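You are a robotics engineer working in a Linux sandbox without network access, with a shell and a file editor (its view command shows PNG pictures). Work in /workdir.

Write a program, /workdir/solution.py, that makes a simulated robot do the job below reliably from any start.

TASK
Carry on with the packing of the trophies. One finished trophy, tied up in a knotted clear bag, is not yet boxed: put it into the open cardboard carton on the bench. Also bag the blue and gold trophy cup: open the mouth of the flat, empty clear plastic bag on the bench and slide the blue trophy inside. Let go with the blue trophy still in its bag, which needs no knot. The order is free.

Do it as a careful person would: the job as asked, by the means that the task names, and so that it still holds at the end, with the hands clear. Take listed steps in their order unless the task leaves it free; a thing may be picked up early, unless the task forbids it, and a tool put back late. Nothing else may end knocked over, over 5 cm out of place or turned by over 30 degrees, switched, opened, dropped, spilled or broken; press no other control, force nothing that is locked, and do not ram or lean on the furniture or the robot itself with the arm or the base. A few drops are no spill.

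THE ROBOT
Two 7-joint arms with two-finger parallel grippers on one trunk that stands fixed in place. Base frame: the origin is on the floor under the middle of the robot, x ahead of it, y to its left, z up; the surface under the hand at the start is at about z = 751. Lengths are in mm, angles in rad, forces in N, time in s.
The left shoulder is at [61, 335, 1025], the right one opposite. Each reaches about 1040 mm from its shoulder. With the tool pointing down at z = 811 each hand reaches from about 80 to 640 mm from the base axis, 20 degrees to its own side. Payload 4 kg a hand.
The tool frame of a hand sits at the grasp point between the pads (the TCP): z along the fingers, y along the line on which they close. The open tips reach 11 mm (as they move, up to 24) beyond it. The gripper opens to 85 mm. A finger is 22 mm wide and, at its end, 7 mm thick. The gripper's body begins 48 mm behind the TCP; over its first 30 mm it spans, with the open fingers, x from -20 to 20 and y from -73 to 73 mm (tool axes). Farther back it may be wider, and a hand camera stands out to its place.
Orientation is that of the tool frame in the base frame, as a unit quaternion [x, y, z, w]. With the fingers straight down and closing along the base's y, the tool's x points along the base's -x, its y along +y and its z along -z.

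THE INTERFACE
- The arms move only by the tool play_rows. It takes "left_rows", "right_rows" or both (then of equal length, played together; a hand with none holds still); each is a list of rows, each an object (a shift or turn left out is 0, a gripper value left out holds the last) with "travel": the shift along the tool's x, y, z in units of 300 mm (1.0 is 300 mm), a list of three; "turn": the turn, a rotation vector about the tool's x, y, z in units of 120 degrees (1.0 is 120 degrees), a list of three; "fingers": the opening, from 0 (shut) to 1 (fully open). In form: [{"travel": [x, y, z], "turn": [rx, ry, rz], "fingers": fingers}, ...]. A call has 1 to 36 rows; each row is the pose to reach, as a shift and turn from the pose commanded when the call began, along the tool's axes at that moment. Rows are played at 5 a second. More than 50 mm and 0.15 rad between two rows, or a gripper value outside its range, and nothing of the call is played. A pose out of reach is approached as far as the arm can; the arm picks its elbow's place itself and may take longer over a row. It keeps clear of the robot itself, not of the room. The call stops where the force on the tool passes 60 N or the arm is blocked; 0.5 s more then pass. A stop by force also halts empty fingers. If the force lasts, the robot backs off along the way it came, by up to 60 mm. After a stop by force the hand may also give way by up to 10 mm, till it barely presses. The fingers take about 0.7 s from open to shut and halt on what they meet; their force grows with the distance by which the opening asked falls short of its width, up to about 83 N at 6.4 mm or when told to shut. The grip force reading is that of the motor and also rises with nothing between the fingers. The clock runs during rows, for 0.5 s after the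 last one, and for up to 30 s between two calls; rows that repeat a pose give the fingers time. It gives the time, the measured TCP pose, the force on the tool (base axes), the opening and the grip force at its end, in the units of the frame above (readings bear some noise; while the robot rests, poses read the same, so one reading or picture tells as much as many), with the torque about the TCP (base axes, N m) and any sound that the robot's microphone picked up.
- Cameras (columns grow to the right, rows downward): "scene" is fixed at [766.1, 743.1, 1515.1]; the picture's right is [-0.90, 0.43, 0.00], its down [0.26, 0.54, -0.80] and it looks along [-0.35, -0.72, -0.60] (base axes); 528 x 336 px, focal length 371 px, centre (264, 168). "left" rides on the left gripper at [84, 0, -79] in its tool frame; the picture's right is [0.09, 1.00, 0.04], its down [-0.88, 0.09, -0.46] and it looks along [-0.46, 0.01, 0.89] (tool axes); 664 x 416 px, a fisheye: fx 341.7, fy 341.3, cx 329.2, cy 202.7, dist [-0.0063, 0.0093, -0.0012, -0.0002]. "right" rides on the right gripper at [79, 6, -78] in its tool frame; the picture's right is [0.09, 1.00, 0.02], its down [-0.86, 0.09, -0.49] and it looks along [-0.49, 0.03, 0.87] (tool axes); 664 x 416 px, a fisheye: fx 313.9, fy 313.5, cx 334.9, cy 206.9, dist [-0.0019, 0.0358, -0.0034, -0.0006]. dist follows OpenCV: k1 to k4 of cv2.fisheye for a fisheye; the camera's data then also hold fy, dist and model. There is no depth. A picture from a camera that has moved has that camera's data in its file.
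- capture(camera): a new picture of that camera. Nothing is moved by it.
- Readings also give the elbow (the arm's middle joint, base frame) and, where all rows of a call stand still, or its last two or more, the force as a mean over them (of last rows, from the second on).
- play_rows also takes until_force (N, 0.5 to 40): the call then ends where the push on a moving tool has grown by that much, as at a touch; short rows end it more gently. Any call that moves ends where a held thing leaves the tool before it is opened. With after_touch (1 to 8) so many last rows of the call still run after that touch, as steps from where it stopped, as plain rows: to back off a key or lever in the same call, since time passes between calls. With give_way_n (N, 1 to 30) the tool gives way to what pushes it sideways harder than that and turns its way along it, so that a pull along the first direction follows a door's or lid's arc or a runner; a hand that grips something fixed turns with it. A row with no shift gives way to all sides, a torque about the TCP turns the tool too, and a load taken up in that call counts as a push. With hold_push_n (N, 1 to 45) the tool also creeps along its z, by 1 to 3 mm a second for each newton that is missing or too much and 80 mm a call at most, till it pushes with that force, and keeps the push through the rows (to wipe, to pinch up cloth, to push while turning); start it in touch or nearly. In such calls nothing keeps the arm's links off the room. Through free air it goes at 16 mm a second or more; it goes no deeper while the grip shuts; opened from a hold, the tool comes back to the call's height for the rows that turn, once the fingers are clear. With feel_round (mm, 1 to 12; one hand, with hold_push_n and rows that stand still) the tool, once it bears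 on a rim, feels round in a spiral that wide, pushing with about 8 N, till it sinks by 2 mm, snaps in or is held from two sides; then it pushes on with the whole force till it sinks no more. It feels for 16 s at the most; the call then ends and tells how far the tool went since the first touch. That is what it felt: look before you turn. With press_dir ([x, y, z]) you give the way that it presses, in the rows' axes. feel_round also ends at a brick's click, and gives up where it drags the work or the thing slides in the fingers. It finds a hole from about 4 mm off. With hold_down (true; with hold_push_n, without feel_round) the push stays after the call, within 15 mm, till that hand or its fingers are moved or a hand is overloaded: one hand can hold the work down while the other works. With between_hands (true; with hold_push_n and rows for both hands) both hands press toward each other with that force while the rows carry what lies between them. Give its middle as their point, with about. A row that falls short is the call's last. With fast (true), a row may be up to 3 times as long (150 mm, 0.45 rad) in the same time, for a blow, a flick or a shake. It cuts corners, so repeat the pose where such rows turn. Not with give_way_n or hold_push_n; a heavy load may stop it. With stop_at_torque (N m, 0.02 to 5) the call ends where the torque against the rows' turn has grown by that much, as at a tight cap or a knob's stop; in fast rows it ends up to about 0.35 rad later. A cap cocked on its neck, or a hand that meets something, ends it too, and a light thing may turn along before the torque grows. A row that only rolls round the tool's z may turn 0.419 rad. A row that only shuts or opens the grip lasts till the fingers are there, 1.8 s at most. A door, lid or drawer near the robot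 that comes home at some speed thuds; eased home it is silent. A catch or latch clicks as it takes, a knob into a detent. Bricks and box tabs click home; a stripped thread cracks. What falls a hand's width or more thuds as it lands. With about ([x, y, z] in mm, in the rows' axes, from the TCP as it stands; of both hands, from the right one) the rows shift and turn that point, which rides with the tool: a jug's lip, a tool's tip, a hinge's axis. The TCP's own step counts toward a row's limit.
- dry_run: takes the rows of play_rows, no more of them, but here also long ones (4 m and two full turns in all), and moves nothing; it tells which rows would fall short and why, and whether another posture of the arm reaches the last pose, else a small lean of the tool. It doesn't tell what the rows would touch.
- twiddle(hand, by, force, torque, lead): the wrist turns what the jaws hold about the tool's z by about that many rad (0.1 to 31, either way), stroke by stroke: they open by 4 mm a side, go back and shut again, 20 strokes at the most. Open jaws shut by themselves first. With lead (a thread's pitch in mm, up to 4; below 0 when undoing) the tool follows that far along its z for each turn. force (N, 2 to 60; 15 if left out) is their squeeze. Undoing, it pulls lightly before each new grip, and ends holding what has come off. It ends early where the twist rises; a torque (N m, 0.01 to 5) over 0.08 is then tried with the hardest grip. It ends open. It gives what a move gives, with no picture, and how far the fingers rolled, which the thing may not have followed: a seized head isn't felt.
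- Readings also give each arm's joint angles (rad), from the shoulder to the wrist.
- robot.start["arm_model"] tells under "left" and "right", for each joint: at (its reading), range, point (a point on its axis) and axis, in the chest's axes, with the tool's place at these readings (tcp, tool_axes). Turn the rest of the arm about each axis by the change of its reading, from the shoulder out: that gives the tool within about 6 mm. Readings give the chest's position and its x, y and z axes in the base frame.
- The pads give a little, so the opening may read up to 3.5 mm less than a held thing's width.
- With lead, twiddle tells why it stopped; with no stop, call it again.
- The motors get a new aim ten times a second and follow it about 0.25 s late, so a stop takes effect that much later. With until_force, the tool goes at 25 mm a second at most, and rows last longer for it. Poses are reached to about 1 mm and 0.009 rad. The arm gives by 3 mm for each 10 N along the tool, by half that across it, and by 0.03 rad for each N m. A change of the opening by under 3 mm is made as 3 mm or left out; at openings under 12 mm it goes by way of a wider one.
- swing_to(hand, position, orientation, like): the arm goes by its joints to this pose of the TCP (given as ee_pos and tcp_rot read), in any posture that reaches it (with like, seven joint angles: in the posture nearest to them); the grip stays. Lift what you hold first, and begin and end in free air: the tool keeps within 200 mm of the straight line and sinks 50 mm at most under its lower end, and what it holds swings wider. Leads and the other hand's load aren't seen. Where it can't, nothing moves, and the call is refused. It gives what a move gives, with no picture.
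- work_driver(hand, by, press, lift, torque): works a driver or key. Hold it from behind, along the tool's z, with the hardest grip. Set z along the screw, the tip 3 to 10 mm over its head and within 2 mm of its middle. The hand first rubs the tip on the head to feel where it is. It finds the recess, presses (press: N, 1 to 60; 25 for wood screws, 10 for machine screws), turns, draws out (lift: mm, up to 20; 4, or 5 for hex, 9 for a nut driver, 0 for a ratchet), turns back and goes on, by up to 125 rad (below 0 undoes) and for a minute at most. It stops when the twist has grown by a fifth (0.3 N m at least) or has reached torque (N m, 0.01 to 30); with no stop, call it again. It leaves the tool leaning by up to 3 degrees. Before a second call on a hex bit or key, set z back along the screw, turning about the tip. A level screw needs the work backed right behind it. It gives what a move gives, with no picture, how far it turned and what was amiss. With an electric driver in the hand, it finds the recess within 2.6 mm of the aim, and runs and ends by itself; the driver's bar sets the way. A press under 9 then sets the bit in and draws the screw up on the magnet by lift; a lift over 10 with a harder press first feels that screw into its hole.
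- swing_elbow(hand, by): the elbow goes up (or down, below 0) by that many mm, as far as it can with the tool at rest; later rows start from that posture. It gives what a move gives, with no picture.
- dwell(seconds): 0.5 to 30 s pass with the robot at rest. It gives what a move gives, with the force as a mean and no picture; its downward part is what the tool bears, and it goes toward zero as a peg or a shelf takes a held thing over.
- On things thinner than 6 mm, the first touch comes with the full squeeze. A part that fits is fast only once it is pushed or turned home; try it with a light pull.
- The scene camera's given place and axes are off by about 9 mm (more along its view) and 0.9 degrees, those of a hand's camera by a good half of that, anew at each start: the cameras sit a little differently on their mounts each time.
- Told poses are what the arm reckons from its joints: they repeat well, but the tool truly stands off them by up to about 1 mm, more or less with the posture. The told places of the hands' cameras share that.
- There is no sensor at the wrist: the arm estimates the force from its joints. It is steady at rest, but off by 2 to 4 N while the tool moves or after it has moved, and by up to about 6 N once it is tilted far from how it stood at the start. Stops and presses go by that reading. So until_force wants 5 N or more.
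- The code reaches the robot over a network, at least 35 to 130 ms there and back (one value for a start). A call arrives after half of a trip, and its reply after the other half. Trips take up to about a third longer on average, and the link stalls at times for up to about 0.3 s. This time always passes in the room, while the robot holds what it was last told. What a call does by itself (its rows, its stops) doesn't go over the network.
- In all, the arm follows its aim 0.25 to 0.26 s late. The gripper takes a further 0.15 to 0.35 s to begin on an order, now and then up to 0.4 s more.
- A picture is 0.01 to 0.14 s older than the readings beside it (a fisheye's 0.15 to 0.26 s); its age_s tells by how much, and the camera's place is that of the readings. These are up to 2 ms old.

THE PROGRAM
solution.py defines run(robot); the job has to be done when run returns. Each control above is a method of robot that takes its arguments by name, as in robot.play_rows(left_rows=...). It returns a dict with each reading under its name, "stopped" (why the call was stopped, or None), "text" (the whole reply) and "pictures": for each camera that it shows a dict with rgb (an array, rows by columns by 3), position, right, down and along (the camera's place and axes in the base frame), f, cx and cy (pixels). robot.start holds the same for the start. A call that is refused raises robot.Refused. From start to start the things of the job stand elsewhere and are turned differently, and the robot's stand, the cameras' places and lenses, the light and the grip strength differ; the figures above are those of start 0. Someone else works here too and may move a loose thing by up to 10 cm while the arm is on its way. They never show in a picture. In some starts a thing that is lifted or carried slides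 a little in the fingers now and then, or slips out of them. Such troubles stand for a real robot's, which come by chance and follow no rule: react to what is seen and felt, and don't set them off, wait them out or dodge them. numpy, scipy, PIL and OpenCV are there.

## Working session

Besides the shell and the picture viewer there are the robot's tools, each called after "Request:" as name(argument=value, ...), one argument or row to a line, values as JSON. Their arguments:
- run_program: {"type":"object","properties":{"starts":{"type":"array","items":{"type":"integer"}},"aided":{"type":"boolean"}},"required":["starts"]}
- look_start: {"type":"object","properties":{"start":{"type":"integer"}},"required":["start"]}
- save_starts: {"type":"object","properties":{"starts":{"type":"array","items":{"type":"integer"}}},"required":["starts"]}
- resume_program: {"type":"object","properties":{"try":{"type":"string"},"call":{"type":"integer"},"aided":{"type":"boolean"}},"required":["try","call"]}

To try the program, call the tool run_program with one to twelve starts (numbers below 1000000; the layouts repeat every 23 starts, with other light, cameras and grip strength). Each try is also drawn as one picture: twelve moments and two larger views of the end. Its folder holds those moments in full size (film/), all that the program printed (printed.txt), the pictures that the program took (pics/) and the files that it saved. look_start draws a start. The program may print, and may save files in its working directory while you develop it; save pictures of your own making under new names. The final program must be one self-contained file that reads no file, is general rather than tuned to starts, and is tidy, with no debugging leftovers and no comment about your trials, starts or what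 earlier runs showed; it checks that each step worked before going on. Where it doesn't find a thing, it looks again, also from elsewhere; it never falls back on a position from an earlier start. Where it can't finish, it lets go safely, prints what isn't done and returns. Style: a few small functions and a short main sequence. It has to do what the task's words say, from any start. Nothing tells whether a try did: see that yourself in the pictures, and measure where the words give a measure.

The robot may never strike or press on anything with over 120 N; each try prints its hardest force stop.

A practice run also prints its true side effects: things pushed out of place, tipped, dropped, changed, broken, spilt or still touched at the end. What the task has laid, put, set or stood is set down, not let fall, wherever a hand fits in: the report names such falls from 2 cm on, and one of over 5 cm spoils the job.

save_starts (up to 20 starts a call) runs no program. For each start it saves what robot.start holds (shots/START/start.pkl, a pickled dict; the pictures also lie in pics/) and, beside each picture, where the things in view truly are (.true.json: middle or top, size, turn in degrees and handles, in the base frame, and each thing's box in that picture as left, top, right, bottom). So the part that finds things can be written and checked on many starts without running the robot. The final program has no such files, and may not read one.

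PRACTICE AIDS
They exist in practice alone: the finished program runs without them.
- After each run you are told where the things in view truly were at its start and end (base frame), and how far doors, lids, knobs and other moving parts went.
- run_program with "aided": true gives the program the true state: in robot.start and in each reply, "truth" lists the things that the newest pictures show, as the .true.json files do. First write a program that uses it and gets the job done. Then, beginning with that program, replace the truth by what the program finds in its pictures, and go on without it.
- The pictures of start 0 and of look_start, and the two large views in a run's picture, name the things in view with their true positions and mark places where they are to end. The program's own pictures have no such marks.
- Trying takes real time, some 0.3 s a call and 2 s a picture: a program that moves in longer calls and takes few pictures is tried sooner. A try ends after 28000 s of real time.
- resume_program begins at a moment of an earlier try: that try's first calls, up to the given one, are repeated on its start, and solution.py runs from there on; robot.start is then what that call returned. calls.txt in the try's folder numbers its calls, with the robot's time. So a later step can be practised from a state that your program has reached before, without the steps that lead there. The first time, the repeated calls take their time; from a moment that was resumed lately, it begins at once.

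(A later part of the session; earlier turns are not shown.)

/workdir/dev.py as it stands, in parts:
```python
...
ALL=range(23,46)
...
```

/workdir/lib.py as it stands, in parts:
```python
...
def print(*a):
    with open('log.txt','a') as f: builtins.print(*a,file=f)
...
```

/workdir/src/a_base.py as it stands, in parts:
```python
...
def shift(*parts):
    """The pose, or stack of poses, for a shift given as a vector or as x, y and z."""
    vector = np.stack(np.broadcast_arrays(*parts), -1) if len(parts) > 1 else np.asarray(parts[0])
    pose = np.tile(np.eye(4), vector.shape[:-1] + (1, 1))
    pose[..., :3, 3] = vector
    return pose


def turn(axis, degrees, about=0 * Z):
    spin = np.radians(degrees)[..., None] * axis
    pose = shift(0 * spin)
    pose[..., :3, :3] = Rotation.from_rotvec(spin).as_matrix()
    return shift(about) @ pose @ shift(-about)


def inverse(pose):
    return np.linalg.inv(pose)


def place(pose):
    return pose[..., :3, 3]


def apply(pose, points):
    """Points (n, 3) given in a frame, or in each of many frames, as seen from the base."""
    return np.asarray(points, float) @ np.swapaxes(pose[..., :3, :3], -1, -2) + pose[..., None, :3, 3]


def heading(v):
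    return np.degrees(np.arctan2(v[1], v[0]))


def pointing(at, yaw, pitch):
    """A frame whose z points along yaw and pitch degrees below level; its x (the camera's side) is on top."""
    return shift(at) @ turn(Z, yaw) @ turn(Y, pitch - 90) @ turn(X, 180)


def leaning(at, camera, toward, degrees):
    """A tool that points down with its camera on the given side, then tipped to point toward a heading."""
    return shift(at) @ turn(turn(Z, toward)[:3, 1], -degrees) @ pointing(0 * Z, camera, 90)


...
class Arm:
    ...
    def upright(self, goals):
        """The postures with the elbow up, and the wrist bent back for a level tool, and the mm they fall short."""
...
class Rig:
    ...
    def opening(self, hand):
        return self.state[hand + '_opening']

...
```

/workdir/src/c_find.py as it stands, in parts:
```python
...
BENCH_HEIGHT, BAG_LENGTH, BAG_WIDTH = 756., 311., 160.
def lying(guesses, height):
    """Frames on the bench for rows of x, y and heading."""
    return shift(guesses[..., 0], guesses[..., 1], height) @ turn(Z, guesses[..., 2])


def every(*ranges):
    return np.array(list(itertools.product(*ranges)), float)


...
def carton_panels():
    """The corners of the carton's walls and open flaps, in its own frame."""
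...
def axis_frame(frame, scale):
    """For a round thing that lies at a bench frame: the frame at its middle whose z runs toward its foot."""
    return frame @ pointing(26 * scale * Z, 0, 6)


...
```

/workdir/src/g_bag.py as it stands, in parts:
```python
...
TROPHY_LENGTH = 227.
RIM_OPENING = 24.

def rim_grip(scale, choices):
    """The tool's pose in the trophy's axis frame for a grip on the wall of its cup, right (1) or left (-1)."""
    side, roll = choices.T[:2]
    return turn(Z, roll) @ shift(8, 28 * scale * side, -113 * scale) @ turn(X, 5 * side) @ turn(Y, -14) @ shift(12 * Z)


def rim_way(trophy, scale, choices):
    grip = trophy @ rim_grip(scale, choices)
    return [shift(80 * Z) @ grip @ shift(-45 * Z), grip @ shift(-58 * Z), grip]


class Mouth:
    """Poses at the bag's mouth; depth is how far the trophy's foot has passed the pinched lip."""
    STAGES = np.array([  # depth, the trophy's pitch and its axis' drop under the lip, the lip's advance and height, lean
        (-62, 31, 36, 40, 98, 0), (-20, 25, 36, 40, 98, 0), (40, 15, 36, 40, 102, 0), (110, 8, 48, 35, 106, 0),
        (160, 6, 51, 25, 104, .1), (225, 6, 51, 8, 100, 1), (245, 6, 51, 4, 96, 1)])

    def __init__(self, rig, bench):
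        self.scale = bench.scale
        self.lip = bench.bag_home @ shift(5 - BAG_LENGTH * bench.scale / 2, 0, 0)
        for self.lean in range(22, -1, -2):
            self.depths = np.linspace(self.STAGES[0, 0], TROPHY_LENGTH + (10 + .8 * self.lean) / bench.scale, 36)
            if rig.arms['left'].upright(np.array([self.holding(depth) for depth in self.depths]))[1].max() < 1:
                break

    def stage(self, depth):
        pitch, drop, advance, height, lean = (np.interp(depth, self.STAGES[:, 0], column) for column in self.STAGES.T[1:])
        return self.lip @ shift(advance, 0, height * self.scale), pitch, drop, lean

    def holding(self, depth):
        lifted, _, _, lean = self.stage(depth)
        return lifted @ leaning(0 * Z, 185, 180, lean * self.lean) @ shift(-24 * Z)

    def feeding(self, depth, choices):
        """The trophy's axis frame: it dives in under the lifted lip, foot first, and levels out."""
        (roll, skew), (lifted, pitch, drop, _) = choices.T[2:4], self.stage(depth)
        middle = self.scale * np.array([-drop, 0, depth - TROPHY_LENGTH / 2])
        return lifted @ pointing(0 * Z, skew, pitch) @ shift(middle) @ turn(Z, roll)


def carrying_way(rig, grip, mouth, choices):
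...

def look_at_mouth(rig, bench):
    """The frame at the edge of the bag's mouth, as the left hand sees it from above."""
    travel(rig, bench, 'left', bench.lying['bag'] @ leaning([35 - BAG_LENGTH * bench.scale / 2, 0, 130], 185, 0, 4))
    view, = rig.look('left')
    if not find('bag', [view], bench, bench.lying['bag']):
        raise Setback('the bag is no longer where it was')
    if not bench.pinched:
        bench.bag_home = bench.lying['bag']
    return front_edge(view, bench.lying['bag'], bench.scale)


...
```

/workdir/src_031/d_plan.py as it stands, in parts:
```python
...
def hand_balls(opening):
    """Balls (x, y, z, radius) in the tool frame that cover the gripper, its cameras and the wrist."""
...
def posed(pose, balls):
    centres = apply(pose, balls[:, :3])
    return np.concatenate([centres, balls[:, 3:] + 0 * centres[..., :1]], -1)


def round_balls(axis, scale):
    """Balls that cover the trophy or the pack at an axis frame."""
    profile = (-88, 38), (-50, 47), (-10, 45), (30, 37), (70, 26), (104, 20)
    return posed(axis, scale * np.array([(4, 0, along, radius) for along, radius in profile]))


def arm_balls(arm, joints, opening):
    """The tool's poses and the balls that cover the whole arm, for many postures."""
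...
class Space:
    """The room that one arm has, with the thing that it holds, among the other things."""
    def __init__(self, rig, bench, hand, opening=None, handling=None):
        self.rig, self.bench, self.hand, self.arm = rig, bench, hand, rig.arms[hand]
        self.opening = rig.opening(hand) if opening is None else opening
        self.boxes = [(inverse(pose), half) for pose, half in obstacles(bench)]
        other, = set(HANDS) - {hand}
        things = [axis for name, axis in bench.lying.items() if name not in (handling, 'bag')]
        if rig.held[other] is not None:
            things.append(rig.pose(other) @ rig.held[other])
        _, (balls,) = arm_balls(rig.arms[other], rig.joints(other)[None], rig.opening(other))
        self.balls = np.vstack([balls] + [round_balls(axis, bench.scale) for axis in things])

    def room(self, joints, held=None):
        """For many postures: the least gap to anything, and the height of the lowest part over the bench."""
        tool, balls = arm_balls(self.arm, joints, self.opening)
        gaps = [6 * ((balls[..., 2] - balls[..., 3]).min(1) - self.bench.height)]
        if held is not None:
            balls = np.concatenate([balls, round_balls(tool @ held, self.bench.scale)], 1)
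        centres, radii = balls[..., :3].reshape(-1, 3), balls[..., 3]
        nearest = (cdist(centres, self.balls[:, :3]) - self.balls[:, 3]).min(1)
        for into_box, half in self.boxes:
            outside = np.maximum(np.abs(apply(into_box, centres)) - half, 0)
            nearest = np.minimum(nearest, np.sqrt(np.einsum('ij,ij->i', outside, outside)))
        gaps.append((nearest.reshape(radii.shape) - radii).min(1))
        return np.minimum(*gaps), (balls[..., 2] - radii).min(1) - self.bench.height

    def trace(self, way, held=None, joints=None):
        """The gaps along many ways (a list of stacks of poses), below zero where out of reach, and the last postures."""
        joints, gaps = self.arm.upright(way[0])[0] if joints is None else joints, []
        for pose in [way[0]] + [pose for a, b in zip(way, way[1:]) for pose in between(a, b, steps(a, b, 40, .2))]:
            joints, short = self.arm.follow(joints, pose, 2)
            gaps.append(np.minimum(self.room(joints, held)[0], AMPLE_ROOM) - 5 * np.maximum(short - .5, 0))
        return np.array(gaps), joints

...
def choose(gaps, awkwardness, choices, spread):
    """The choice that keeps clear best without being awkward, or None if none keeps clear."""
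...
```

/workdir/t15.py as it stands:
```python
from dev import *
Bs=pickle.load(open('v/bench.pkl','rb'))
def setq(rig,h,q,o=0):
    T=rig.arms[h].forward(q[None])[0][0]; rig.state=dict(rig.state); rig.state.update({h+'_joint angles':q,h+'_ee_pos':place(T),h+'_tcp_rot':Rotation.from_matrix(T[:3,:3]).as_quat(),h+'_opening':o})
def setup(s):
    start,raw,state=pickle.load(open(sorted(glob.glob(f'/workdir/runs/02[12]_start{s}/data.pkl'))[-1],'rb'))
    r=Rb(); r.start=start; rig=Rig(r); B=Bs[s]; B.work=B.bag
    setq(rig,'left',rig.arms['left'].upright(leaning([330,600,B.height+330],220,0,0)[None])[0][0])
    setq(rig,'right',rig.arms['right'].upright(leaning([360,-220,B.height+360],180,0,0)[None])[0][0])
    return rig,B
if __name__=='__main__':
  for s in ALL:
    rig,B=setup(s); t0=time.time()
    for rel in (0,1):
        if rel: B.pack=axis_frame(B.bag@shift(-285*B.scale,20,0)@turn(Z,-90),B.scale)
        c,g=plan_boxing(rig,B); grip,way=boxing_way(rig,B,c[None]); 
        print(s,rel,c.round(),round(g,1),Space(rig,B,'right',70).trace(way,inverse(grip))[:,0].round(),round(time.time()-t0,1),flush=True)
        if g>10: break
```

```bash
cd /workdir && cp -r src src_037 && python - <<'E'
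import re
p='src/g_bag.py'; s=open(p).read()
a=s.index('def rim_grip'); b=s.index('def look_at_mouth')
new='''def rim_grip(scale, choices):
    """The tool's pose in the trophy's axis frame for a grip on the upper wall of its cup, with the camera to one side."""
    side, roll = choices.T[:2]
    return turn(Z, roll) @ shift(27 * scale, 0, -113 * scale) @ turn(Y, -3) @ turn(Z, 90 * side) @ shift(12 * Z)


def rim_way(trophy, scale, choices):
    grip = trophy @ rim_grip(scale, choices)
    return [shift(80 * Z) @ grip @ shift(-45 * Z), grip @ shift(-58 * Z), grip]


class Mouth:
    """Poses at the bag's mouth; depth is how far the trophy's foot has passed the pinched lip."""
    STAGES = np.array([  # depth, the trophy's pitch and its axis' drop under the lip, the lip's advance and height
        (-75, 31, 36, 40, 98), (-20, 25, 36, 40, 98), (40, 15, 36, 40, 102), (110, 8, 50, 40, 106),
        (160, 6, 55, 35, 106), (215, 5, 58, 25, 106), (262, 5, 68, 15, 112)])
    DEPTHS = np.linspace(*STAGES[[0, -1], 0], 36)

    def __init__(self, bench):
        self.scale, self.lip = bench.scale, bench.bag_home @ shift(-BAG_LENGTH * bench.scale / 2, 0, 0)

    def stage(self, depth):
        pitch, drop, advance, height = (np.interp(depth, self.STAGES[:, 0], column) for column in self.STAGES.T[1:])
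        return self.lip @ shift(advance, 0, height * self.scale), pitch, drop

    def holding(self, depth):
        return self.stage(depth)[0] @ leaning(24 * Z, 185, 0, 0)

    def feeding(self, depth, choices):
        """The trophy's axis frame: it dives in under the lifted lip, foot first, and levels out."""
        (roll, skew), (lifted, pitch, drop) = choices.T[2:4], self.stage(depth)
        middle = self.scale * np.array([-drop, 0, depth - TROPHY_LENGTH / 2])
        return lifted @ pointing(0 * Z, skew, pitch) @ shift(middle) @ turn(Z, roll)


def carrying_way(rig, grip, mouth, choices):
    """The tool's way up from the grip and low along the front of the bench, its wrist circling the shoulder."""
    side, _, _, _, back, first_swing, first_yaw, second_yaw, out, up = choices.T
    foot = shift(*rig.arms['right'].shoulder[:2], mouth.lip[2, 3] + up)
    reach = max(330, mouth.lip[0, 3] - 230) + out
    stops = (first_swing - 8, first_yaw + 90, 11, 195), (38, second_yaw + 85, 11, 195), (80, 52, 18, 260)
    turning = mouth.lip @ pointing([-90, 110, 60], 18, 38) @ shift(-TROPHY_LENGTH * mouth.scale / 2 * Z)
    return [shift(-back, 30, 70) @ grip] + [
        foot @ turn(Z, swing) @ pointing(0 * Z, 0, 0)[:0].sum() for _ in ()] + [
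        foot @ turn(Z, swing) @ shift(reach, 0, height) @ pointing(0 * Z, yaw - swing, pitch) @ shift(310 * Z) @ turn(Z, 90 * side)
        for swing, yaw, pitch, height in stops] + [turning @ rim_grip(mouth.scale, choices)]


def plan_bagging(rig, bench):
    mouth, space, outside = Mouth(bench), *(Space(rig, bench, 'right', RIM_OPENING, 'trophy') for _ in range(2))
    holding = mouth.holding(mouth.DEPTHS[0])
    _, (left,) = arm_balls(rig.arms['left'], rig.arms['left'].upright(holding[None])[0], 0)
    outside.balls = np.vstack([outside.balls, left, posed(holding, np.array([(-15, side, 60, 45) for side in (-45, 0, 45)]))])

    def gaps(choices):
        grip, way = rim_grip(bench.scale, choices), rim_way(bench.lying['trophy'], bench.scale, choices)
        feeding = [mouth.feeding(depth, choices) @ grip for depth in mouth.DEPTHS[::5]]
        carrying = carrying_way(rig, way[-1], mouth, choices)
        picked, joints = outside.trace(way)
        carried, joints = outside.trace(carrying, inverse(grip), joints)
        return np.vstack([picked, carried, space.trace(carrying[-1:] + feeding, None, joints)[0]])

    choices = every([1, -1], [-30, 0, 30], [0], [0], [0, 40], [-10, 0], [0, 20], [0, 15], [0], [0, 70])
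    return choose(gaps, lambda rows: rows[:, 1:] / [15, 10, 2.5, 40, 15, 15, 15, 30, 40], choices,
                  [0, 6, 6, 2, 15, 6, 6, 6, 12, 20])


'''.replace('''
        foot @ turn(Z, swing) @ pointing(0 * Z, 0, 0)[:0].sum() for _ in ()] + [''','')
open(p,'w').write(s[:a]+new+s[b:])
E
cat > t18.py <<'E'
from t15 import *
import dev
dev.note=lambda t,c,g: print(c.astype(int),int(g.min()),g.argmin(),len(g),(g.astype(int) if g.min()<15 else ''),end=' ')
for s in [int(a) for a in sys.argv[1:]] or ALL:
    rig,B=setup(s); B.lying=dict(bag=B.bag,trophy=B.trophy); B.bag_home=B.bag; t0=time.time(); m=Mouth(B)
    L=rig.arms['left']; q,sh=L.upright(np.array([m.lip@leaning(24*Z,185,0,0),m.lip@leaning([20,0,130],185,0,0)]+[m.holding(d) for d in m.DEPTHS]))
    print(s,round(B.scale,2),place(m.lip).round().astype(int),int(sh.max()),end=' ')
    c=plan_bagging(rig,B)
    if c is not None:
        g=rim_grip(B.scale,c); G=[]
        for d in m.DEPTHS:
            a=posed(m.holding(d),hand_balls(0)); T=m.feeding(d,c); b=posed(T@g,hand_balls(6))
            G.append((cdist(a[:,:3],b[:,:3])-a[:,3:]-b[:,3]).min())
        print('hands',round(min(G)),np.argmin(G),end='')
    print()
E
python t18.py 23 24 26 35 37 41 | sed 's/  */ /g'
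```

```text
23 1.0 [500 37 752] 0 [ -1 -28 1 -1 -6 -17 2 -2 48 0] 17 24 42 hands 4 35
24 1.13 [543 95 865] 0 [ 1 -1 -2 -3 1 -6 1 -2 12 -54] 25 20 43 hands -18 35
26 1.11 [535 61 850] 0 [ 1 -13 -3 -2 0 -2 4 -1 26 -34] 24 20 43 hands -8 35
35 0.98 [483 112 741] 0 [ 1 -45 -1 -2 2 -4 -2 4 35 -23] 8 25 42 [30 30 30 30 30 30 30 30 30 30 30 30 30 30 30 30 30 29 30 30 30 30 30 30 26 8 8 8 14 26 30 30 30 30 30 30 30 30 30 30 30 30] hands 15 35
37 1.13 [487 90 854] 0 [ 1 -13 -3 -3 -3 -3 14 -8 7 -77] -15 25 44 [ 30 30 30 30 30 30 30 30 30 30 30 30 30 30 30 30 30 27 21 30 30 30 30 25 5 -15 -15 -15 -12 -9 0 10 20 30 30 30 30 30 30 30 30 30 30 30] 
41 0.99 [507 -37 743] 0 [ -1 -3 -19 -7 56 -20 -1 -8 -30 11] 9 28 42 [14 29 30 30 25 30 30 30 30 30 30 15 10 13 15 18 22 29 30 30 30 30 30 30 24 17 13 13 9 30 30 30 30 30 30 30 30 30 30 30 30 30] hands -3 35
```

```bash
cd /workdir && cat > t18.py <<'E'
from t15 import *
import dev
OB=['mast','colR','colL','shelf']+['carton']*8
def why(sp,j,held):
    tool,b=arm_balls(sp.arm,j,sp.opening); b=b[0]; out=[(6*((b[:,2]-b[:,3]).min()-sp.bench.height),'bench',(b[:,2]-b[:,3]).argmin())]
    if held is not None: b=np.vstack([b,round_balls(tool@held,sp.bench.scale)[0]])
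    d=cdist(b[:,:3],sp.balls[:,:3])-sp.balls[:,3]-b[:,3:]; i,k=np.unravel_index(d.argmin(),d.shape); out.append((d.min(),f'ball{k}',i))
    for n,(T,h) in zip(OB,sp.boxes):
        d=np.linalg.norm(np.maximum(np.abs(apply(T,b[:,:3]))-h,0),axis=1)-b[:,3]; out.append((d.min(),n,d.argmin()))
    o=min(out); lim=np.flatnonzero((np.abs(j[0]-sp.arm.limits)<.01).any(0))
    return f'{o[0]:.0f}:{o[1]}/{o[2]}'+(f' lim{lim+1}' if len(lim) else '')
LOG=[]; _room=Space.room
def room(sp,j,held=None):
    if len(j)==1: LOG.append((sp,j,held))
    return _room(sp,j,held)
Space.room=room
def nt(t,c,g): print(c.astype(int),int(g.min()),g.argmin(),len(g),why(*LOG[g.argmin()-len(g)]) if g.min()<25 else '',end=' ')
dev.note=nt
for s in [int(a) for a in sys.argv[1:]] or ALL:
    rig,B=setup(s); B.lying=dict(bag=B.bag,trophy=B.trophy); B.bag_home=B.bag; t0=time.time(); m=Mouth(B)
    if os.environ.get('REL'): B.lying['trophy']=axis_frame(B.bag@shift(-283*B.scale,eval(os.environ['REL'])[0],0)@turn(Z,eval(os.environ['REL'])[1]),B.scale)
    L=rig.arms['left']; q,sh=L.upright(np.array([m.lip@leaning(24*Z,185,0,0),m.lip@leaning([20,0,130],185,0,0)]+[m.holding(d) for d in m.DEPTHS]))
    print(s,round(B.scale,2),place(m.lip)[:2].round().astype(int),int(heading(m.lip[:,0])),int(sh.max()),end=' ')
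    c=plan_bagging(rig,B)
    if c is not None:
        g=rim_grip(B.scale,c); G=[]
        for d in m.DEPTHS:
            a=posed(m.holding(d),hand_balls(0)); T=m.feeding(d,c); b=posed(T@g,hand_balls(6)); D=cdist(a[:,:3],b[:,:3])-a[:,3:]-b[:,3]
            b=round_balls(T,B.scale); a=a[[3,7,8,14,15,16]]
            G.append((round(D.min()),int(d),*map(int,np.unravel_index(D.argmin(),D.shape)),round((cdist(a[:,:3],b[:,:3])-a[:,3:]-b[:,3]).min())))
        print('hands',min(G)[:4],min(g[4] for g in G),end='')
    print()
E
sed -i 's/(-75, 31, 36, 40, 98), (-20, 25, 36, 40, 98), (40, 15, 36, 40, 102)/(-75, 40, 36, 40, 98), (-20, 30, 36, 40, 98), (40, 17, 36, 40, 102)/; s/(80, 52, 18, 260)/(80, 52, 24, 310)/; s/pointing(\[-90, 110, 60\], 18, 38)/pointing([-90, 110, 70], 18, 46)/' src/g_bag.py
python t18.py 23 24 26 35 37 41 | sed 's/  */ /g'
```

```text
23 1.0 [500 37] -4 0 [-1 9 1 0 -1 -5 -1 -2 1 -9] 23 19 43 74:colR/0 hands (-13, 262, 0, 7) 11
24 1.13 [543 95] 0 0 [ 1 12 0 0 9 -1 0 -7 7 -7] 8 21 45 75:ball31/16 hands (-12, 262, 0, 3) 18
26 1.11 [535 61] -4 0 [ 1 10 -1 0 -1 -1 1 -3 7 -7] 10 21 45 74:ball31/16 hands (-14, 262, 0, 3) 17
35 0.98 [483 112] 5 0 [-1 0 0 0 0 0 0 0 0 0] 30 0 41 hands (-16, 262, 4, 7) 10
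37 1.13 [487 90] 1 0 [ 1 -10 -8 -5 11 2 0 -4 4 -69] 22 20 44 86:ball57/27 hands (-5, 262, 4, 3) 20
41 0.99 [507 -37] -6 0 [ -1 -10 9 -1 36 -34 14 -3 0 17] 17 0 46 17:carton/21 hands (-17, 262, 4, 7) 11
```

```bash
cd /workdir && python - <<'E'
p='src/g_bag.py'; s=open(p).read()
s=s.replace("(160, 6, 55, 35, 106), (215, 5, 58, 25, 106), (262, 5, 68, 15, 112)","(160, 6, 55, 35, 106), (205, 5, 58, 25, 106), (243, 5, 70, 15, 112)").replace("turn(Z, 90 * side) @ shift(12 * Z)","turn(Z, 90 * side) @ shift(8 * Z)")
s=s.replace("(roll, skew), (lifted, pitch, drop) = choices.T[2:4], self.stage(depth)","skew, (lifted, pitch, drop) = choices.T[2], self.stage(depth)").replace(" @ shift(middle) @ turn(Z, roll)"," @ shift(middle)")
s=s.replace("side, _, _, _, back","side, _, _, back").replace("[-30, 0, 30], [0], [0], [0, 40]","[-30, 0, 30], [0], [0, 40]").replace("[15, 10, 2.5, 40,","[15, 2.5, 40,").replace("[0, 6, 6, 2, 15,","[0, 6, 2, 15,")
open(p,'w').write(s)
E
cat >> t18.py <<'E'
    if os.environ.get('J'):
        for sp,j,h in LOG[-45:][::2]: print(j[0].round(1))
E
J=1 python t18.py 24 | sed 's/  */ /g' | tr '\n' ' '
```

```text
24 1.13 [543 95] 0 0 [ 1 12 0 3 -3 4 -4 0 -18] 8 20 43 73:mast/12 hands (8, 243, 0, 3) 18 [ 1.2 0.9 0.1 1.8 -1.2 -1.2 -1.4] [-0.9 0.7 0. 1.9 2.3 -1.8 -2.2] [-0.9 0.9 0. 1.9 2.3 -1.7 -2. ] [-0.8 0.9 -0. 2. 2.2 -1.6 -2. ] [-0.7 0.7 -0.1 2.1 2.2 -1.5 -2. ] [-0.6 0.7 -0.2 2.2 2.1 -1.4 -1.9] [-0.4 0.7 -0.3 2.2 1.9 -1.3 -1.8] [-0.3 0.7 -0.4 2.3 1.6 -1.1 -1.7] [-0.1 0.7 -0.5 2.3 1.2 -1. -1.6] [ 0.2 0.8 -0.5 2.3 0.9 -1. -1.5] [ 0.5 0.6 -0.5 2.3 0.3 -1. -1.4] [ 1.1 0.4 -0.4 2.2 -0.8 -0.8 -1. ] [ 1.2 0.3 -0.3 1.9 -1.7 -0.7 -0.5] [ 1.2 0.3 -0.3 1.6 -2.2 -1. -0.1] [ 1.2 0.3 -0.3 1.5 -2.3 -1.2 -0.1] [ 1.3 0.3 -0.3 1.4 -2.2 -1.5 -0.3] [ 1.3 0.3 -0.2 1.7 -2.1 -1.4 -0.6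] [ 1.4 0.5 -0.2 1.8 -1.8 -1.3 -0.9] [ 1.4 0.6 -0.1 1.9 -1.6 -1.3 -1.2] [ 1.4 0.8 -0. 1.9 -1.5 -1.3 -1.3] [ 1.3 0.9 0. 1.9 -1.4 -1.3 -1.4] [ 1.2 0.9 0.1 1.8 -1.3 -1.2 -1.4] [ 1.2 0.9 0.1 1.8 -1.2 -1.2 -1.4] 
```

```bash
cd /workdir && sed -i 's/joints, short = self.arm.follow(joints, pose, 2)/joints, short = self.arm.follow(joints, pose)/' src/d_plan.py && (python t18.py $(seq 23 34) > v/a.txt & python t18.py $(seq 35 45) > v/b.txt; wait; cat v/a.txt v/b.txt | sed 's/  */ /g')
```

```text
23 1.0 [500 37] -4 0 [-1 10 0 2 -3 0 3 -6 -5] 30 0 42 hands (7, 243, 0, 6) 11
24 1.13 [543 95] 0 0 [ 1 3 0 -1 0 0 0 0 1] 30 0 44 hands (6, 243, 0, 3) 18
25 1.13 [535 94] 1 0 [1 0 0 0 0 0 0 0 0] 30 0 43 hands (5, 243, 4, 3) 18
26 1.11 [535 61] -4 0 [ 1 2 0 1 0 0 -1 0 -1] 30 0 44 hands (6, 243, 4, 3) 17
27 1.1 [665 165] -4 0 [ 1 42 0 -14 -7 6 -1 -41 -37] -22 4 47 -22:bench/27 
28 1.1 [518 1] -7 0 [ 1 -1 0 1 -1 1 1 -4 -3] 30 0 45 hands (5, 243, 4, 3) 17
29 1.11 [537 108] -1 0 [1 0 0 0 0 0 0 0 0] 30 0 42 hands (5, 243, 4, 3) 17
30 1.13 [468 11] -2 0 [ 1 -6 -5 59 17 9 10 5 13] -10 10 49 -10:carton/10 lim[4] 
31 1.13 [542 72] 1 0 [1 0 0 0 0 0 0 0 0] 30 0 44 hands (5, 243, 4, 3) 18
32 0.99 [494 64] -2 0 [ -1 -20 -1 22 -14 2 1 -6 -58] 14 0 42 14:carton/22 hands (10, 243, 4, 6) 11
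33 1.14 [549 128] 1 0 [ 1 12 0 1 0 2 -1 -1 -1] 30 0 45 hands (8, 243, 0, 3) 19
34 1.09 [494 105] 0 0 [ 1 -3 -2 2 0 3 -1 -4 -32] 30 0 42 hands (5, 243, 4, 3) 17
35 0.98 [483 112] 5 0 [-1 -2 -1 -1 0 0 1 -1 -1] 30 0 40 hands (4, 243, 4, 6) 10
36 0.99 [483 39] 0 0 [-1 -9 -4 0 0 4 0 2 -9] 27 28 43 hands (5, 243, 4, 6) 12
37 1.13 [487 90] 1 0 [ 1 -10 -5 15 -2 2 0 2 -72] 24 26 46 24:mast/11 hands (7, 243, 4, 3) 20
38 1.13 [522 1] -5 0 [ 1 -5 -2 5 -2 1 -2 -2 -11] 30 0 45 hands (5, 243, 4, 3) 19
39 1.1 [535 16] -4 0 [1 0 0 0 0 0 0 0 0] 30 0 45 hands (5, 243, 4, 3) 16
40 0.99 [490 -9] -5 0 [ -1 -10 -4 -6 1 4 4 2 -8] 30 0 43 hands (6, 243, 4, 6) 12
41 0.99 [507 -37] -6 0 [ -1 -7 -3 24 -32 -1 7 -6 15] 16 0 44 16:carton/21 hands (5, 243, 4, 6) 12
42 1.13 [476 86] 0 0 [ 1 -38 -4 8 4 17 -10 -28 -75] 19 4 44 19:carton/27 hands (28, 233, 4, 2) 19
43 1.01 [477 100] 5 0 [-1 -9 -3 -7 -2 2 0 1 2] 30 0 41 hands (6, 243, 4, 6) 13
44 1.14 [526 72] 0 0 [ 1 -86 1 11 20 -3 2 -15 -25] -32 0 47 71:colR/0 lim[6] 
45 0.98 [520 33] -5 0 [ 1 0 0 2 -1 0 0 -1 -3] 30 0 43 hands (5, 243, 4, 2) 10
```

```bash
cd /workdir && python - <<'E' | sed 's/  */ /g'
from t15 import *
for s in (23,24,27,30,32,41,42,44):
    rig,B=setup(s); B.lying=dict(bag=B.bag,trophy=B.trophy); sp=Space(rig,B,'right',24,'trophy')
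    print(s,place(B.trophy)[:2].round(),round(heading(B.trophy[:,2])),'carton',place(B.carton)[:2].round(),round(heading(B.carton[:,0])))
    if s in (27,44,42):
      for side in (1,-1):
        for roll in (-40,-20,0,20,40):
            c=np.array([[side,roll]],float); g,j=sp.trace(rim_way(B.trophy,B.scale,c)); print('  ',side,roll,g[:,0].astype(int),j[0].round(1))
E
```

```text
23 [ 397. -219.] 95 carton [ 707. -303.] -83
24 [ 404. -204.] 80 carton [ 770. -506.] -13
27 [ 508. -109.] 75 carton [ 933. -489.] -113
 1 -40 [30 30 30 30 30] [-0.6 1. -0. 2.1 1.8 -1.4 -0.9]
 1 -20 [30 30 30 30 30] [-0.5 1. -0. 2.1 1.8 -1.4 -1.3]
 1 0 [30 30 30 30 30] [-0.5 1. -0. 2. 1.8 -1.4 -1.7]
 1 20 [30 30 30 30 30] [-0.5 1. -0. 2. 1.9 -1.4 -2.1]
 1 40 [30 30 30 20 -4] [-0.5 1. -0. 1.9 1.9 -1.4 -2.5]
 -1 -40 [30 30 30 20 -4] [-0.6 1. -0. 2.1 1.8 -1.4 2.2]
 -1 -20 [30 30 30 30 30] [-0.5 1. -0. 2.1 1.8 -1.4 1.8]
 -1 0 [30 30 30 30 30] [-0.5 1. -0. 2. 1.8 -1.4 1.4]
 -1 20 [30 30 30 30 30] [-0.5 1. -0. 2. 1.9 -1.4 1. ]
 -1 40 [30 30 30 30 30] [-0.5 1. -0. 1.9 1.9 -1.5 0.7]
30 [ 319. -283.] 77 carton [ 579. -649.] -88
32 [ 403. -195.] 98 carton [ 686. -466.] 133
41 [ 398. -291.] 94 carton [ 625. -322.] -8
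42 [ 376. -213.] 98 carton [ 704. -476.] 115
 1 -40 [29 30 30 30 21] [-0.7 1. -0. 1.8 2.4 -1.7 -1.1]
 1 -20 [ 8 14 16 7 -1] [-0.7 1. -0. 1.8 2.4 -1.7 -1.5]
 1 0 [ -4 -1 0 -8 -16] [-0.7 1. -0. 1.7 2.4 -1.7 -1.9]
 1 20 [-10 -8 -7 -14 -22] [-0.7 1. -0. 1.7 2.4 -1.7 -2.2]
 1 40 [ -7 -5 -4 -11 -19] [-0.6 1. -0. 1.6 2.4 -1.8 -2.6]
 -1 -40 [30 30 30 30 8] [-0.7 1. -0. 1.8 2.4 -1.7 2. ]
 -1 -20 [30 30 30 30 30] [-0.7 1. -0. 1.8 2.4 -1.7 1.6]
 -1 0 [30 30 30 30 30] [-0.7 1. -0. 1.7 2.4 -1.7 1.3]
 -1 20 [30 30 30 30 30] [-0.7 1. -0. 1.7 2.4 -1.7 0.9]
 -1 40 [13 19 20 13 19] [-0.6 1. -0. 1.6 2.4 -1.8 0.5]
44 [ 436. -228.] 101 carton [ 797. -478.] 110
 1 -40 [-62 24 30 30 30] [-0.7 1. -0.1 1.5 2.4 -1.8 -1.3]
 1 -20 [-84 7 30 30 30] [-0.7 1. -0.1 1.5 2.4 -1.8 -1.7]
 1 0 [-116 -14 30 27 22] [-0.7 1. -0.1 1.5 2.4 -1.8 -2.1]
 1 20 [-150 -46 19 19 15] [-0.7 1.1 -0.2 1.4 2.4 -1.8 -2.5]
 1 40 [-181 -74 -7 22 9] [-0.7 1.1 -0.2 1.4 2.4 -1.8 -2.9]
 -1 -40 [-61 26 30 30 9] [-0.7 1. -0.1 1.5 2.4 -1.8 1.8]
 -1 -20 [-83 8 30 30 30] [-0.7 1. -0.1 1.5 2.4 -1.8 1.4]
 -1 0 [-109 -13 30 30 30] [-0.7 1. -0.1 1.5 2.4 -1.8 1. ]
 -1 20 [-134 -36 25 30 30] [-0.7 1.1 -0.2 1.4 2.4 -1.8 0.7]
 -1 40 [-158 -60 1 30 30] [-0.7 1.1 -0.2 1.4 2.4 -1.8 0.3]
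```

```bash
cd /workdir && python - <<'E'
p='src/g_bag.py'; s=open(p).read()
s=s.replace("""    grip = trophy @ rim_grip(scale, choices)
    return [shift(80 * Z) @ grip @ shift(-45 * Z), grip @ shift(-58 * Z), grip]""","""    grip = rim_grip(scale, choices)
    return [trophy @ shift(45, 0, -50) @ turn(Y, -10) @ grip, trophy @ grip @ shift(-54 * Z), trophy @ grip]""")
open(p,'w').write(s)
E
cat > t24.py <<'E'
exec(open('t18.py').read().split('for s in')[0])
def ch(gaps,aw,choices,spread):
    for side in (1,-1):
        c=np.zeros((1,len(spread))); c[0,0]=side; g=gaps(c)[:,0]; print(g.astype(int))
        for i in np.flatnonzero(g<15)[::2][:6]: print(i,why(*LOG[i-len(g)]),LOG[i-len(g)][1][0].round(1))
dev.choose=ch
rig,B=setup(int(sys.argv[1])); B.lying=dict(bag=B.bag,trophy=B.trophy); B.bag_home=B.bag; plan_bagging(rig,B)
E
python t24.py 27 | sed 's/  */ /g'; python t18.py 44
```

```text
[ 30 30 30 30 30 30 30 30 30 30 30 30 30 30 30 30 30 30 30 30 30 0 -12 -13 -29 -47 -43 30 30 30 30 30 30 30 30 30 30 30 30 30 30 30 30]
21 -1:ball31/22 [ 1.4 0.6 -0. 1.9 -0.9 -0.6 -1. ]
23 -13:ball31/22 [ 1.4 0.5 0.1 1.6 -1.9 -0.5 -0.2]
25 -47:ball32/22 [ 1.3 0.6 -0. 1.3 -2.3 -0.9 0.3]
[ 30 30 30 30 30 30 30 30 30 30 30 30 30 30 30 30 30 30 30 30 21 -20 -35 -45 -385 -560 -674 -536 -336 -186 9 30 30 30 30 30 30 30 30
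 30 30 30 30]
21 -21:ball30/27 [ 1.4 0.6 -0. 1.9 -0.9 -0.6 2.2]
23 -46:ball31/29 lim[7] [ 1.4 0.5 0.1 1.6 -1.9 -0.5 3. ]
25 -55:ball32/29 lim[7] [ 1.1 0.6 -0.3 1.3 -2.2 -1. 3. ]
27 90:colR/0 lim[7] [ 1. 0.7 -0.6 1. -2.1 -1.3 3. ]
29 91:colR/0 lim[7] [ 1. 0.7 -0.6 1. -1.9 -1.6 3. ]
44 1.14 [526  72] 0 0 [  1 -19  -1  11  -1  -4  -3 -12 -11] 30 0 43  hands (12, 243, 4, 3) 19
```

```bash
cd /workdir && python - <<'E'
p='src/d_plan.py'; s=open(p).read()
s=s.replace("""        _, (balls,) = arm_balls(rig.arms[other], rig.joints(other)[None], rig.opening(other))
        self.balls = np.vstack([balls] + [round_balls(axis, bench.scale) for axis in things])
""","""        _, (balls,) = arm_balls(rig.arms[other], rig.joints(other)[None], rig.opening(other))
        self.things = round_balls(np.reshape(things, (-1, 4, 4)), bench.scale).reshape(-1, 4)
        self.balls = np.vstack([balls, self.things])
""").replace("- self.balls[:, 3]).min(1)","- self.balls[:, 3]).min(1, initial=np.inf)")
open(p,'w').write(s)
p='src/g_bag.py'; s=open(p).read()
s=s.replace("""    mouth, space, outside = Mouth(bench), *(Space(rig, bench, 'right', RIM_OPENING, 'trophy') for _ in range(2))
""","""    mouth, inside, outside = Mouth(bench), *(Space(rig, bench, 'right', RIM_OPENING, 'trophy') for _ in range(2))
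""").replace("""    outside.balls = np.vstack([outside.balls, left, posed(holding, np.array([(-15, side, 60, 45) for side in (-45, 0, 45)]))])
""","""    inside.balls = inside.things
    outside.balls = np.vstack([inside.things, left, posed(holding, every([-15], [-45, 0, 45], [60], [45]))])
""").replace("space.trace(carrying[-1:]","inside.trace(carrying[-1:]").replace("lambda rows: rows[:, 1:] / [15, 2.5, 40,","lambda rows: (rows - np.eye(9)[0]) / [.7, 15, 2.5, 40,")
open(p,'w').write(s)
E
(python t18.py 23 27 32 35 36 40 > v/a.txt & python t18.py 41 42 43 30 > v/b.txt; REL="(-60,85)" python t18.py 30 41 32 >> v/b.txt; wait; cat v/a.txt v/b.txt | sed 's/  */ /g')
```

```text
23 1.0 [500 37] -4 0 [-1 10 0 2 -4 2 -2 -5 -8] 30 0 42 hands (7, 243, 0, 6) 11
27 1.1 [665 165] -4 0 [ 1 42 0 -4 -2 -1 3 -41 -37] -22 4 46 -22:bench/27 
32 0.99 [494 64] -2 0 [ -1 -21 0 39 -10 -3 2 -28 -54] 13 0 42 13:carton/22 hands (10, 243, 4, 6) 11
35 0.98 [483 112] 5 0 [ 1 -3 0 -5 0 1 4 -2 -11] 30 0 41 hands (4, 243, 4, 2) 10
36 0.99 [483 39] 0 0 [ 1 -9 -4 3 0 5 3 -13 -10] 27 28 43 hands (6, 243, 4, 2) 12
40 0.99 [490 -9] -5 0 [ 1 -6 -4 -17 1 0 9 -17 -13] 30 0 44 hands (5, 243, 4, 2) 12
41 0.99 [507 -37] -6 0 [ -1 -7 1 19 -27 3 2 -19 11] 15 0 45 15:carton/21 hands (5, 243, 4, 6) 11
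42 1.13 [476 86] 0 0 [ 1 -38 -4 13 -7 -1 -4 -31 -77] 19 4 44 19:carton/27 hands (28, 233, 4, 2) 19
43 1.01 [477 100] 5 0 [ 1 -9 -3 -3 0 -1 6 -4 -12] 30 0 41 hands (6, 243, 4, 2) 13
30 1.13 [468 11] -2 0 [ 1 -5 -5 57 17 10 11 -1 16] -14 10 48 -14:carton/10 lim[4] 
30 1.13 [468 11] -2 0 [ 1 30 3 -20 2 3 11 -19 -8] -36 3 43 -36:carton/7 
41 0.99 [507 -37] -6 0 [ 1 -19 2 7 -24 28 17 -11 105] 18 0 47 18:carton/28 hands (9, 243, 4, 2) 10
32 0.99 [494 64] -2 0 [ 1 3 0 0 0 0 3 -3 -9] 20 4 38 20:carton/5 hands (5, 243, 0, 2) 11
```

```bash
cd /workdir && python t24.py 27 | sed 's/  */ /g' | head -5; cat > t25.py <<'E'
exec(open('t18.py').read().split('for s in')[0])
rig,B=setup(30); B.lying=dict(bag=B.bag,trophy=B.trophy); B.bag_home=B.bag; sp=Space(rig,B,'right',24,'trophy')
print([ (apply(B.carton,c*B.scale)[2:]-B.height*Z).round().astype(int).tolist() for c in list(carton_panels())[1::2]])
for side in (1,-1): print(sp.trace(rim_way(B.trophy,B.scale,np.array([[side,0.]])))[0][:,0].round())
for aside in (-160,-110,-60,0,60):
    print(aside,[int(sp.trace(rim_way(axis_frame(B.bag@shift(-283*B.scale,aside,0)@turn(Z,yaw),B.scale),B.scale,np.array([[1,0.]])))[0].min()) for yaw in range(25,96,10)])
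E
python t25.py
```

```text
[ 30 30 30 30 30 30 30 30 30 30 30 30 30 30 30 30 30 30 30 30 30 0 -12 -13 -29 -47 -43 30 30 30 30 30 30 30 30 30 30 30 30 30 30 30 30]
21 -1:ball1/22 [ 1.4 0.6 -0. 1.9 -0.9 -0.6 -1. ]
23 -13:ball1/22 [ 1.4 0.5 0.1 1.6 -1.9 -0.5 -0.2]
25 -47:ball2/22 [ 1.3 0.6 -0. 1.3 -2.3 -0.9 0.3]
[ 30 30 30 30 30 30 30 30 30 30 30 30 30 30 30 30 30 30 30 30 21 -20 -35 -45 -385 -560 -674 -536 -336 -186 9 30 30 30 30 30 30 30 30
[[[307, -823, 265], [294, -495, 265]], [[412, -401, 290], [727, -389, 290]], [[748, -478, 321], [760, -806, 321]], [[744, -845, 313], [430, -857, 313]]]
[-4. 30. 30. 30. 30.]
[21. 30. 30. 30. 30.]
-160 [-1530, -2028, -1982, -1460, -796, -104, -12, -42]
-110 [-1224, -1937, -2513, -2104, -1329, -570, -21, -45]
-60 [-788, -1576, -2597, -2702, -1758, -912, -217, -42]
0 [-276, -937, -1675, -2746, -1808, -1073, -359, -8]
60 [-15, -503, -1172, -2365, -2316, -1086, -423, 9]Traceback (most recent call last):
  File "/workdir/t24.py", line 7, in <module>
    rig,B=setup(int(sys.argv[1])); B.lying=dict(bag=B.bag,trophy=B.trophy); B.bag_home=B.bag; plan_bagging(rig,B)
                                                                                              ~~~~~~~~~~~~^^^^^^^
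  File "/workdir/src/g_bag.py", line 72, in plan_bagging
    return choose(gaps, lambda rows: (rows - np.eye(9)[0]) / [.7, 15, 2.5, 40, 15, 15, 15, 30, 40], choices,
                  [0, 6, 2, 15, 6, 6, 6, 12, 20])
  File "/workdir/t24.py", line 5, in ch
    for i in np.flatnonzero(g<15)[::2][:6]: print(i,why(*LOG[i-len(g)]),LOG[i-len(g)][1][0].round(1))
                                                    ~~~^^^^^^^^^^^^^^^^
  File "<string>", line 7, in why
ValueError: attempt to get argmin of an empty sequence
```

```bash
cd /workdir && python - <<'E'
p='src/g_bag.py'; s=open(p).read()
s=s.replace("""    reach = max(330, mouth.lip[0, 3] - 230) + out
""","").replace("shift(reach, 0, height)","shift(330 + out, 0, height)").replace("[shift(-back, 30, 70) @ grip]","[shift(-back, 30, np.maximum(70, 1.4 * up)) @ grip]").replace("[0], [0, 70])","[0], [0, 70, 150])")
open(p,'w').write(s)
E
(python t18.py 27 30 > v/a.txt & python t18.py 32 41 > v/b.txt; wait; cat v/a.txt v/b.txt | sed 's/  */ /g')
```

```text
27 1.1 [665 165] -4 0 [ 1 42 0 0 1 1 1 -12 -5] -22 4 44 -22:bench/27 
30 1.13 [468 11] -2 0 [ 1 -35 -4 11 14 20 4 -41 130] -9 23 46 33:ball2/16 
32 0.99 [494 64] -2 0 [ -1 -21 0 39 -10 -3 2 -28 -54] 13 0 42 13:carton/22 hands (10, 243, 4, 6) 11
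41 0.99 [507 -37] -6 0 [ -1 -14 0 76 -3 17 0 -34 119] 18 0 44 18:carton/21 hands (7, 243, 4, 6) 11
```

```bash
cd /workdir && sed -i 's/d=cdist(b\[:,:3\],sp.balls\[:,:3\])-sp.balls\[:,3\]-b\[:,3:\];/S=np.vstack([sp.balls,[0,0,0,0]]); d=cdist(b[:,:3],S[:,:3])-S[:,3]-b[:,3:];/' t18.py && cat > t24.py <<'E'
exec(open('t18.py').read().split('for s in')[0])
def ch(gaps,aw,choices,spread):
    for c in eval(sys.argv[2]):
        g=gaps(np.array([c],float))[:,0]; print(g.astype(int))
        for i in np.flatnonzero(g<15)[::2][:6]: print(i,why(*LOG[i-len(g)]),LOG[i-len(g)][1][0].round(1))
dev.choose=ch
rig,B=setup(int(sys.argv[1])); B.lying=dict(bag=B.bag,trophy=B.trophy); B.bag_home=B.bag; plan_bagging(rig,B)
E
(python t24.py 27 "[[1]+[0]*8]"; python t24.py 30 "[[1,-10,0,0,10,0,0,-40,150]]") | sed 's/  */ /g'; python -c "
from t15 import *
rig,B=setup(30); print(rig.arms['right'].limits)"
```

```text
[ 30 30 30 30 30 30 30 30 30 30 30 30 30 30 30 30 30 30 30 30 30 30 20 3 -29 -43 30 30 30 30 30 30 30 30 30 30 30 30 30 30 30 30]
23 4:ball2/22 [ 1.2 0.5 -0.2 1.6 -2. -0.7 -0. ]
25 -43:ball2/23 [ 1.1 0.7 -0.2 1. -2.3 -1.2 0.3]
[ -3 30 30 30 30 -22 8 13 17 23 23 16 6 2 7 4 -15 -12 -6 7 29 30 -3 -31 30 16 0 -7 -7 -18 -23 -28 -31 -31 -29 -17 -3 16 30 30 30 30 30 30 30]
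0 -4:carton/28 [-1.2 0.6 -0. 2. 2.6 -1.7 -1.7]
6 8:carton/29 [-1.1 0.3 -0.1 2.1 2.4 -1.9 -1.9]
12 7:ball27/32 [-0.6 0.2 -0.4 2.3 1.9 -1.5 -2.2]
14 7:ball27/31 [-0.4 0.3 -0.5 2.2 1.7 -1.3 -2.3]
16 -15:ball28/27 [-0.2 0.2 -0.6 2.2 1.5 -1.1 -2.3]
18 -6:ball29/27 [-0. 0.3 -0.7 2.2 1.2 -0.9 -2.2]
[[-2.97 -2.12 -2.97  0.3  -2.97 -1.96 -2.97]
 [ 2.97  2.12  2.97  2.45  2.97  1.96  2.97]]
```

```bash
cd /workdir && python - <<'E'
p='src/g_bag.py'; s=open(p).read()
a=s.index('def carrying_way'); b=s.index('def plan_bagging')
s=s[:a]+'''def carrying_way(rig, grip, mouth, choices):
    """The tool's way up from the grip and along the front of the bench, its wrist circling the shoulder."""
    side, _, _, back, first_swing, first_yaw, second_yaw, out, first_up, up, aside = choices.T
    foot = shift(*rig.arms['right'].shoulder[:2], mouth.lip[2, 3])
    stops = ((first_swing - 8, first_yaw + 90, 11, first_up + 195), (38, second_yaw + 85, 11, up + 195),
             (80, 52, 24, up + 310))
    turning = mouth.lip @ shift(-90, 110 + aside, 70) @ pointing(0 * Z, 18, 46) @ shift(-TROPHY_LENGTH * mouth.scale / 2 * Z)
    return [shift(-back, 30, np.maximum(70, 1.3 * first_up)) @ grip] + [
        foot @ turn(Z, swing) @ shift(330 + out, 0, height) @ pointing(0 * Z, yaw - swing, pitch) @ shift(310 * Z) @ turn(Z, 90 * side)
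        for swing, yaw, pitch, height in stops] + [turning @ rim_grip(mouth.scale, choices)]


'''+s[b:]
a=s.index("    choices = every([1, -1], [-30"); b=s.index('def look_at_mouth')
s=s[:a]+'''    choices = every([1, -1], [-25, 0], [0], [0, 40], [-15, 0], [0, 20], [0, 15], [0], [0, 130], [0], [0, -70])
    return choose(gaps, lambda rows: (rows - np.eye(11)[0]) / [.7, 15, 2.5, 40, 15, 15, 15, 30, 60, 40, 50], choices,
                  [0, 6, 2, 15, 6, 6, 6, 12, 20, 20, 20])


'''+s[b:]
open(p,'w').write(s)
E
(python t18.py 27 30 > v/a.txt & python t18.py 32 41 > v/b.txt; wait; cat v/a.txt v/b.txt | sed 's/  */ /g')
```

```text
27 1.1 [665 165] -4 0 [ 1 5 0 0 0 3 0 1 2 -3 -97] 30 0 42 hands (6, 243, 0, 3) 16
30 1.13 [468 11] -2 0 [ 1 -42 -7 73 -5 22 10 -11 136 -68 40] 5 0 49 5:carton/27 
32 0.99 [494 64] -2 0 [ -1 -25 -1 45 8 -7 6 -11 -18 -61 -68] 15 0 42 15:carton/22 hands (12, 243, 4, 6) 11
41 0.99 [507 -37] -6 0 [ -1 -11 2 20 -33 1 -1 -3 14 18 -53] 17 0 45 17:carton/21 hands (6, 243, 4, 6) 10
```

```bash
cd /workdir && python - <<'E'
p='src/g_bag.py'; s=open(p).read()
s=s.replace("""    grip = rim_grip(scale, choices)
    return [trophy @ shift(45, 0, -50) @ turn(Y, -10) @ grip,""","""    grip, back = rim_grip(scale, choices), shift(-choices.T[3] / 2, 0, 0)
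    return [back @ trophy @ shift(45, 0, -50) @ turn(Y, -10) @ grip,""")
open(p,'w').write(s)
E
(python t18.py $(seq 23 34) > v/a.txt & python t18.py $(seq 35 45) > v/b.txt; wait; cat v/a.txt v/b.txt | sed 's/  */ /g; s/hands.*//' | cut -d' ' -f1,7- | tr '\n' ';')
```

```text
23 [ 1 -18 0 72 -2 9 1 -5 -8 -6 -10] 30 0 42 ;24 [ 1 1 0 -1 0 0 -1 0 -2 0 -1] 30 0 44 ;25 [1 0 0 0 0 0 0 0 0 0 0] 30 0 43 ;26 [ 1 0 0 -1 -1 1 1 1 3 0 -3] 30 0 43 ;27 [ 1 5 0 20 -1 0 1 0 -5 -4 -97] 30 0 42 ;28 [ 1 -3 0 -2 -2 0 0 -3 2 -3 -3] 30 0 45 ;29 [1 0 0 0 0 0 0 0 0 0 0] 30 0 42 ;30 [ 1 -20 -9 84 -4 34 6 -9 134 -61 39] 11 29 49 11:mast/11 ;31 [1 0 0 0 0 0 0 0 0 0 0] 30 0 44 ;32 [ -1 -21 0 39 2 -6 1 -9 -6 -40 -38] 16 4 42 16:carton/23 ;33 [ 1 0 0 -1 2 -1 0 2 2 2 -8] 30 0 43 ;34 [ 1 -5 -2 5 -2 1 0 -7 -11 -26 -2] 30 0 42 ;35 [ 1 -3 -1 2 1 -1 5 -3 3 -8 -3] 30 0 40 ;36 [ 1 -13 -5 -8 1 6 11 -10 2 7 14] 30 0 43 ;37 [ 1 -10 -6 1 0 7 -13 -18 -18 -64 10] 24 24 44 24:mast/11 ;38 [ 1 -6 -2 2 3 1 0 -7 13 -6 10] 30 0 45 ;39 [1 0 0 0 0 0 0 0 0 0 0] 30 0 45 ;40 [ 1 -14 -4 4 -4 1 11 -8 -18 -18 -8] 30 0 43 ;41 [ -1 2 2 48 -29 -2 14 -13 28 7 7] 11 14 46 17:carton/9 lim[4] ;42 [ 1 -37 -5 22 0 3 4 -7 -32 -76 12] 17 4 46 17:carton/27 ;43 [ 1 -11 -3 12 3 2 6 3 -3 -14 -4] 30 0 42 ;44 [ 1 -18 -1 12 2 0 1 -7 -21 -16 -7] 30 0 44 ;45 [ 1 1 0 3 -1 0 1 0 -4 -3 -1] 30 0 43 ;
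```

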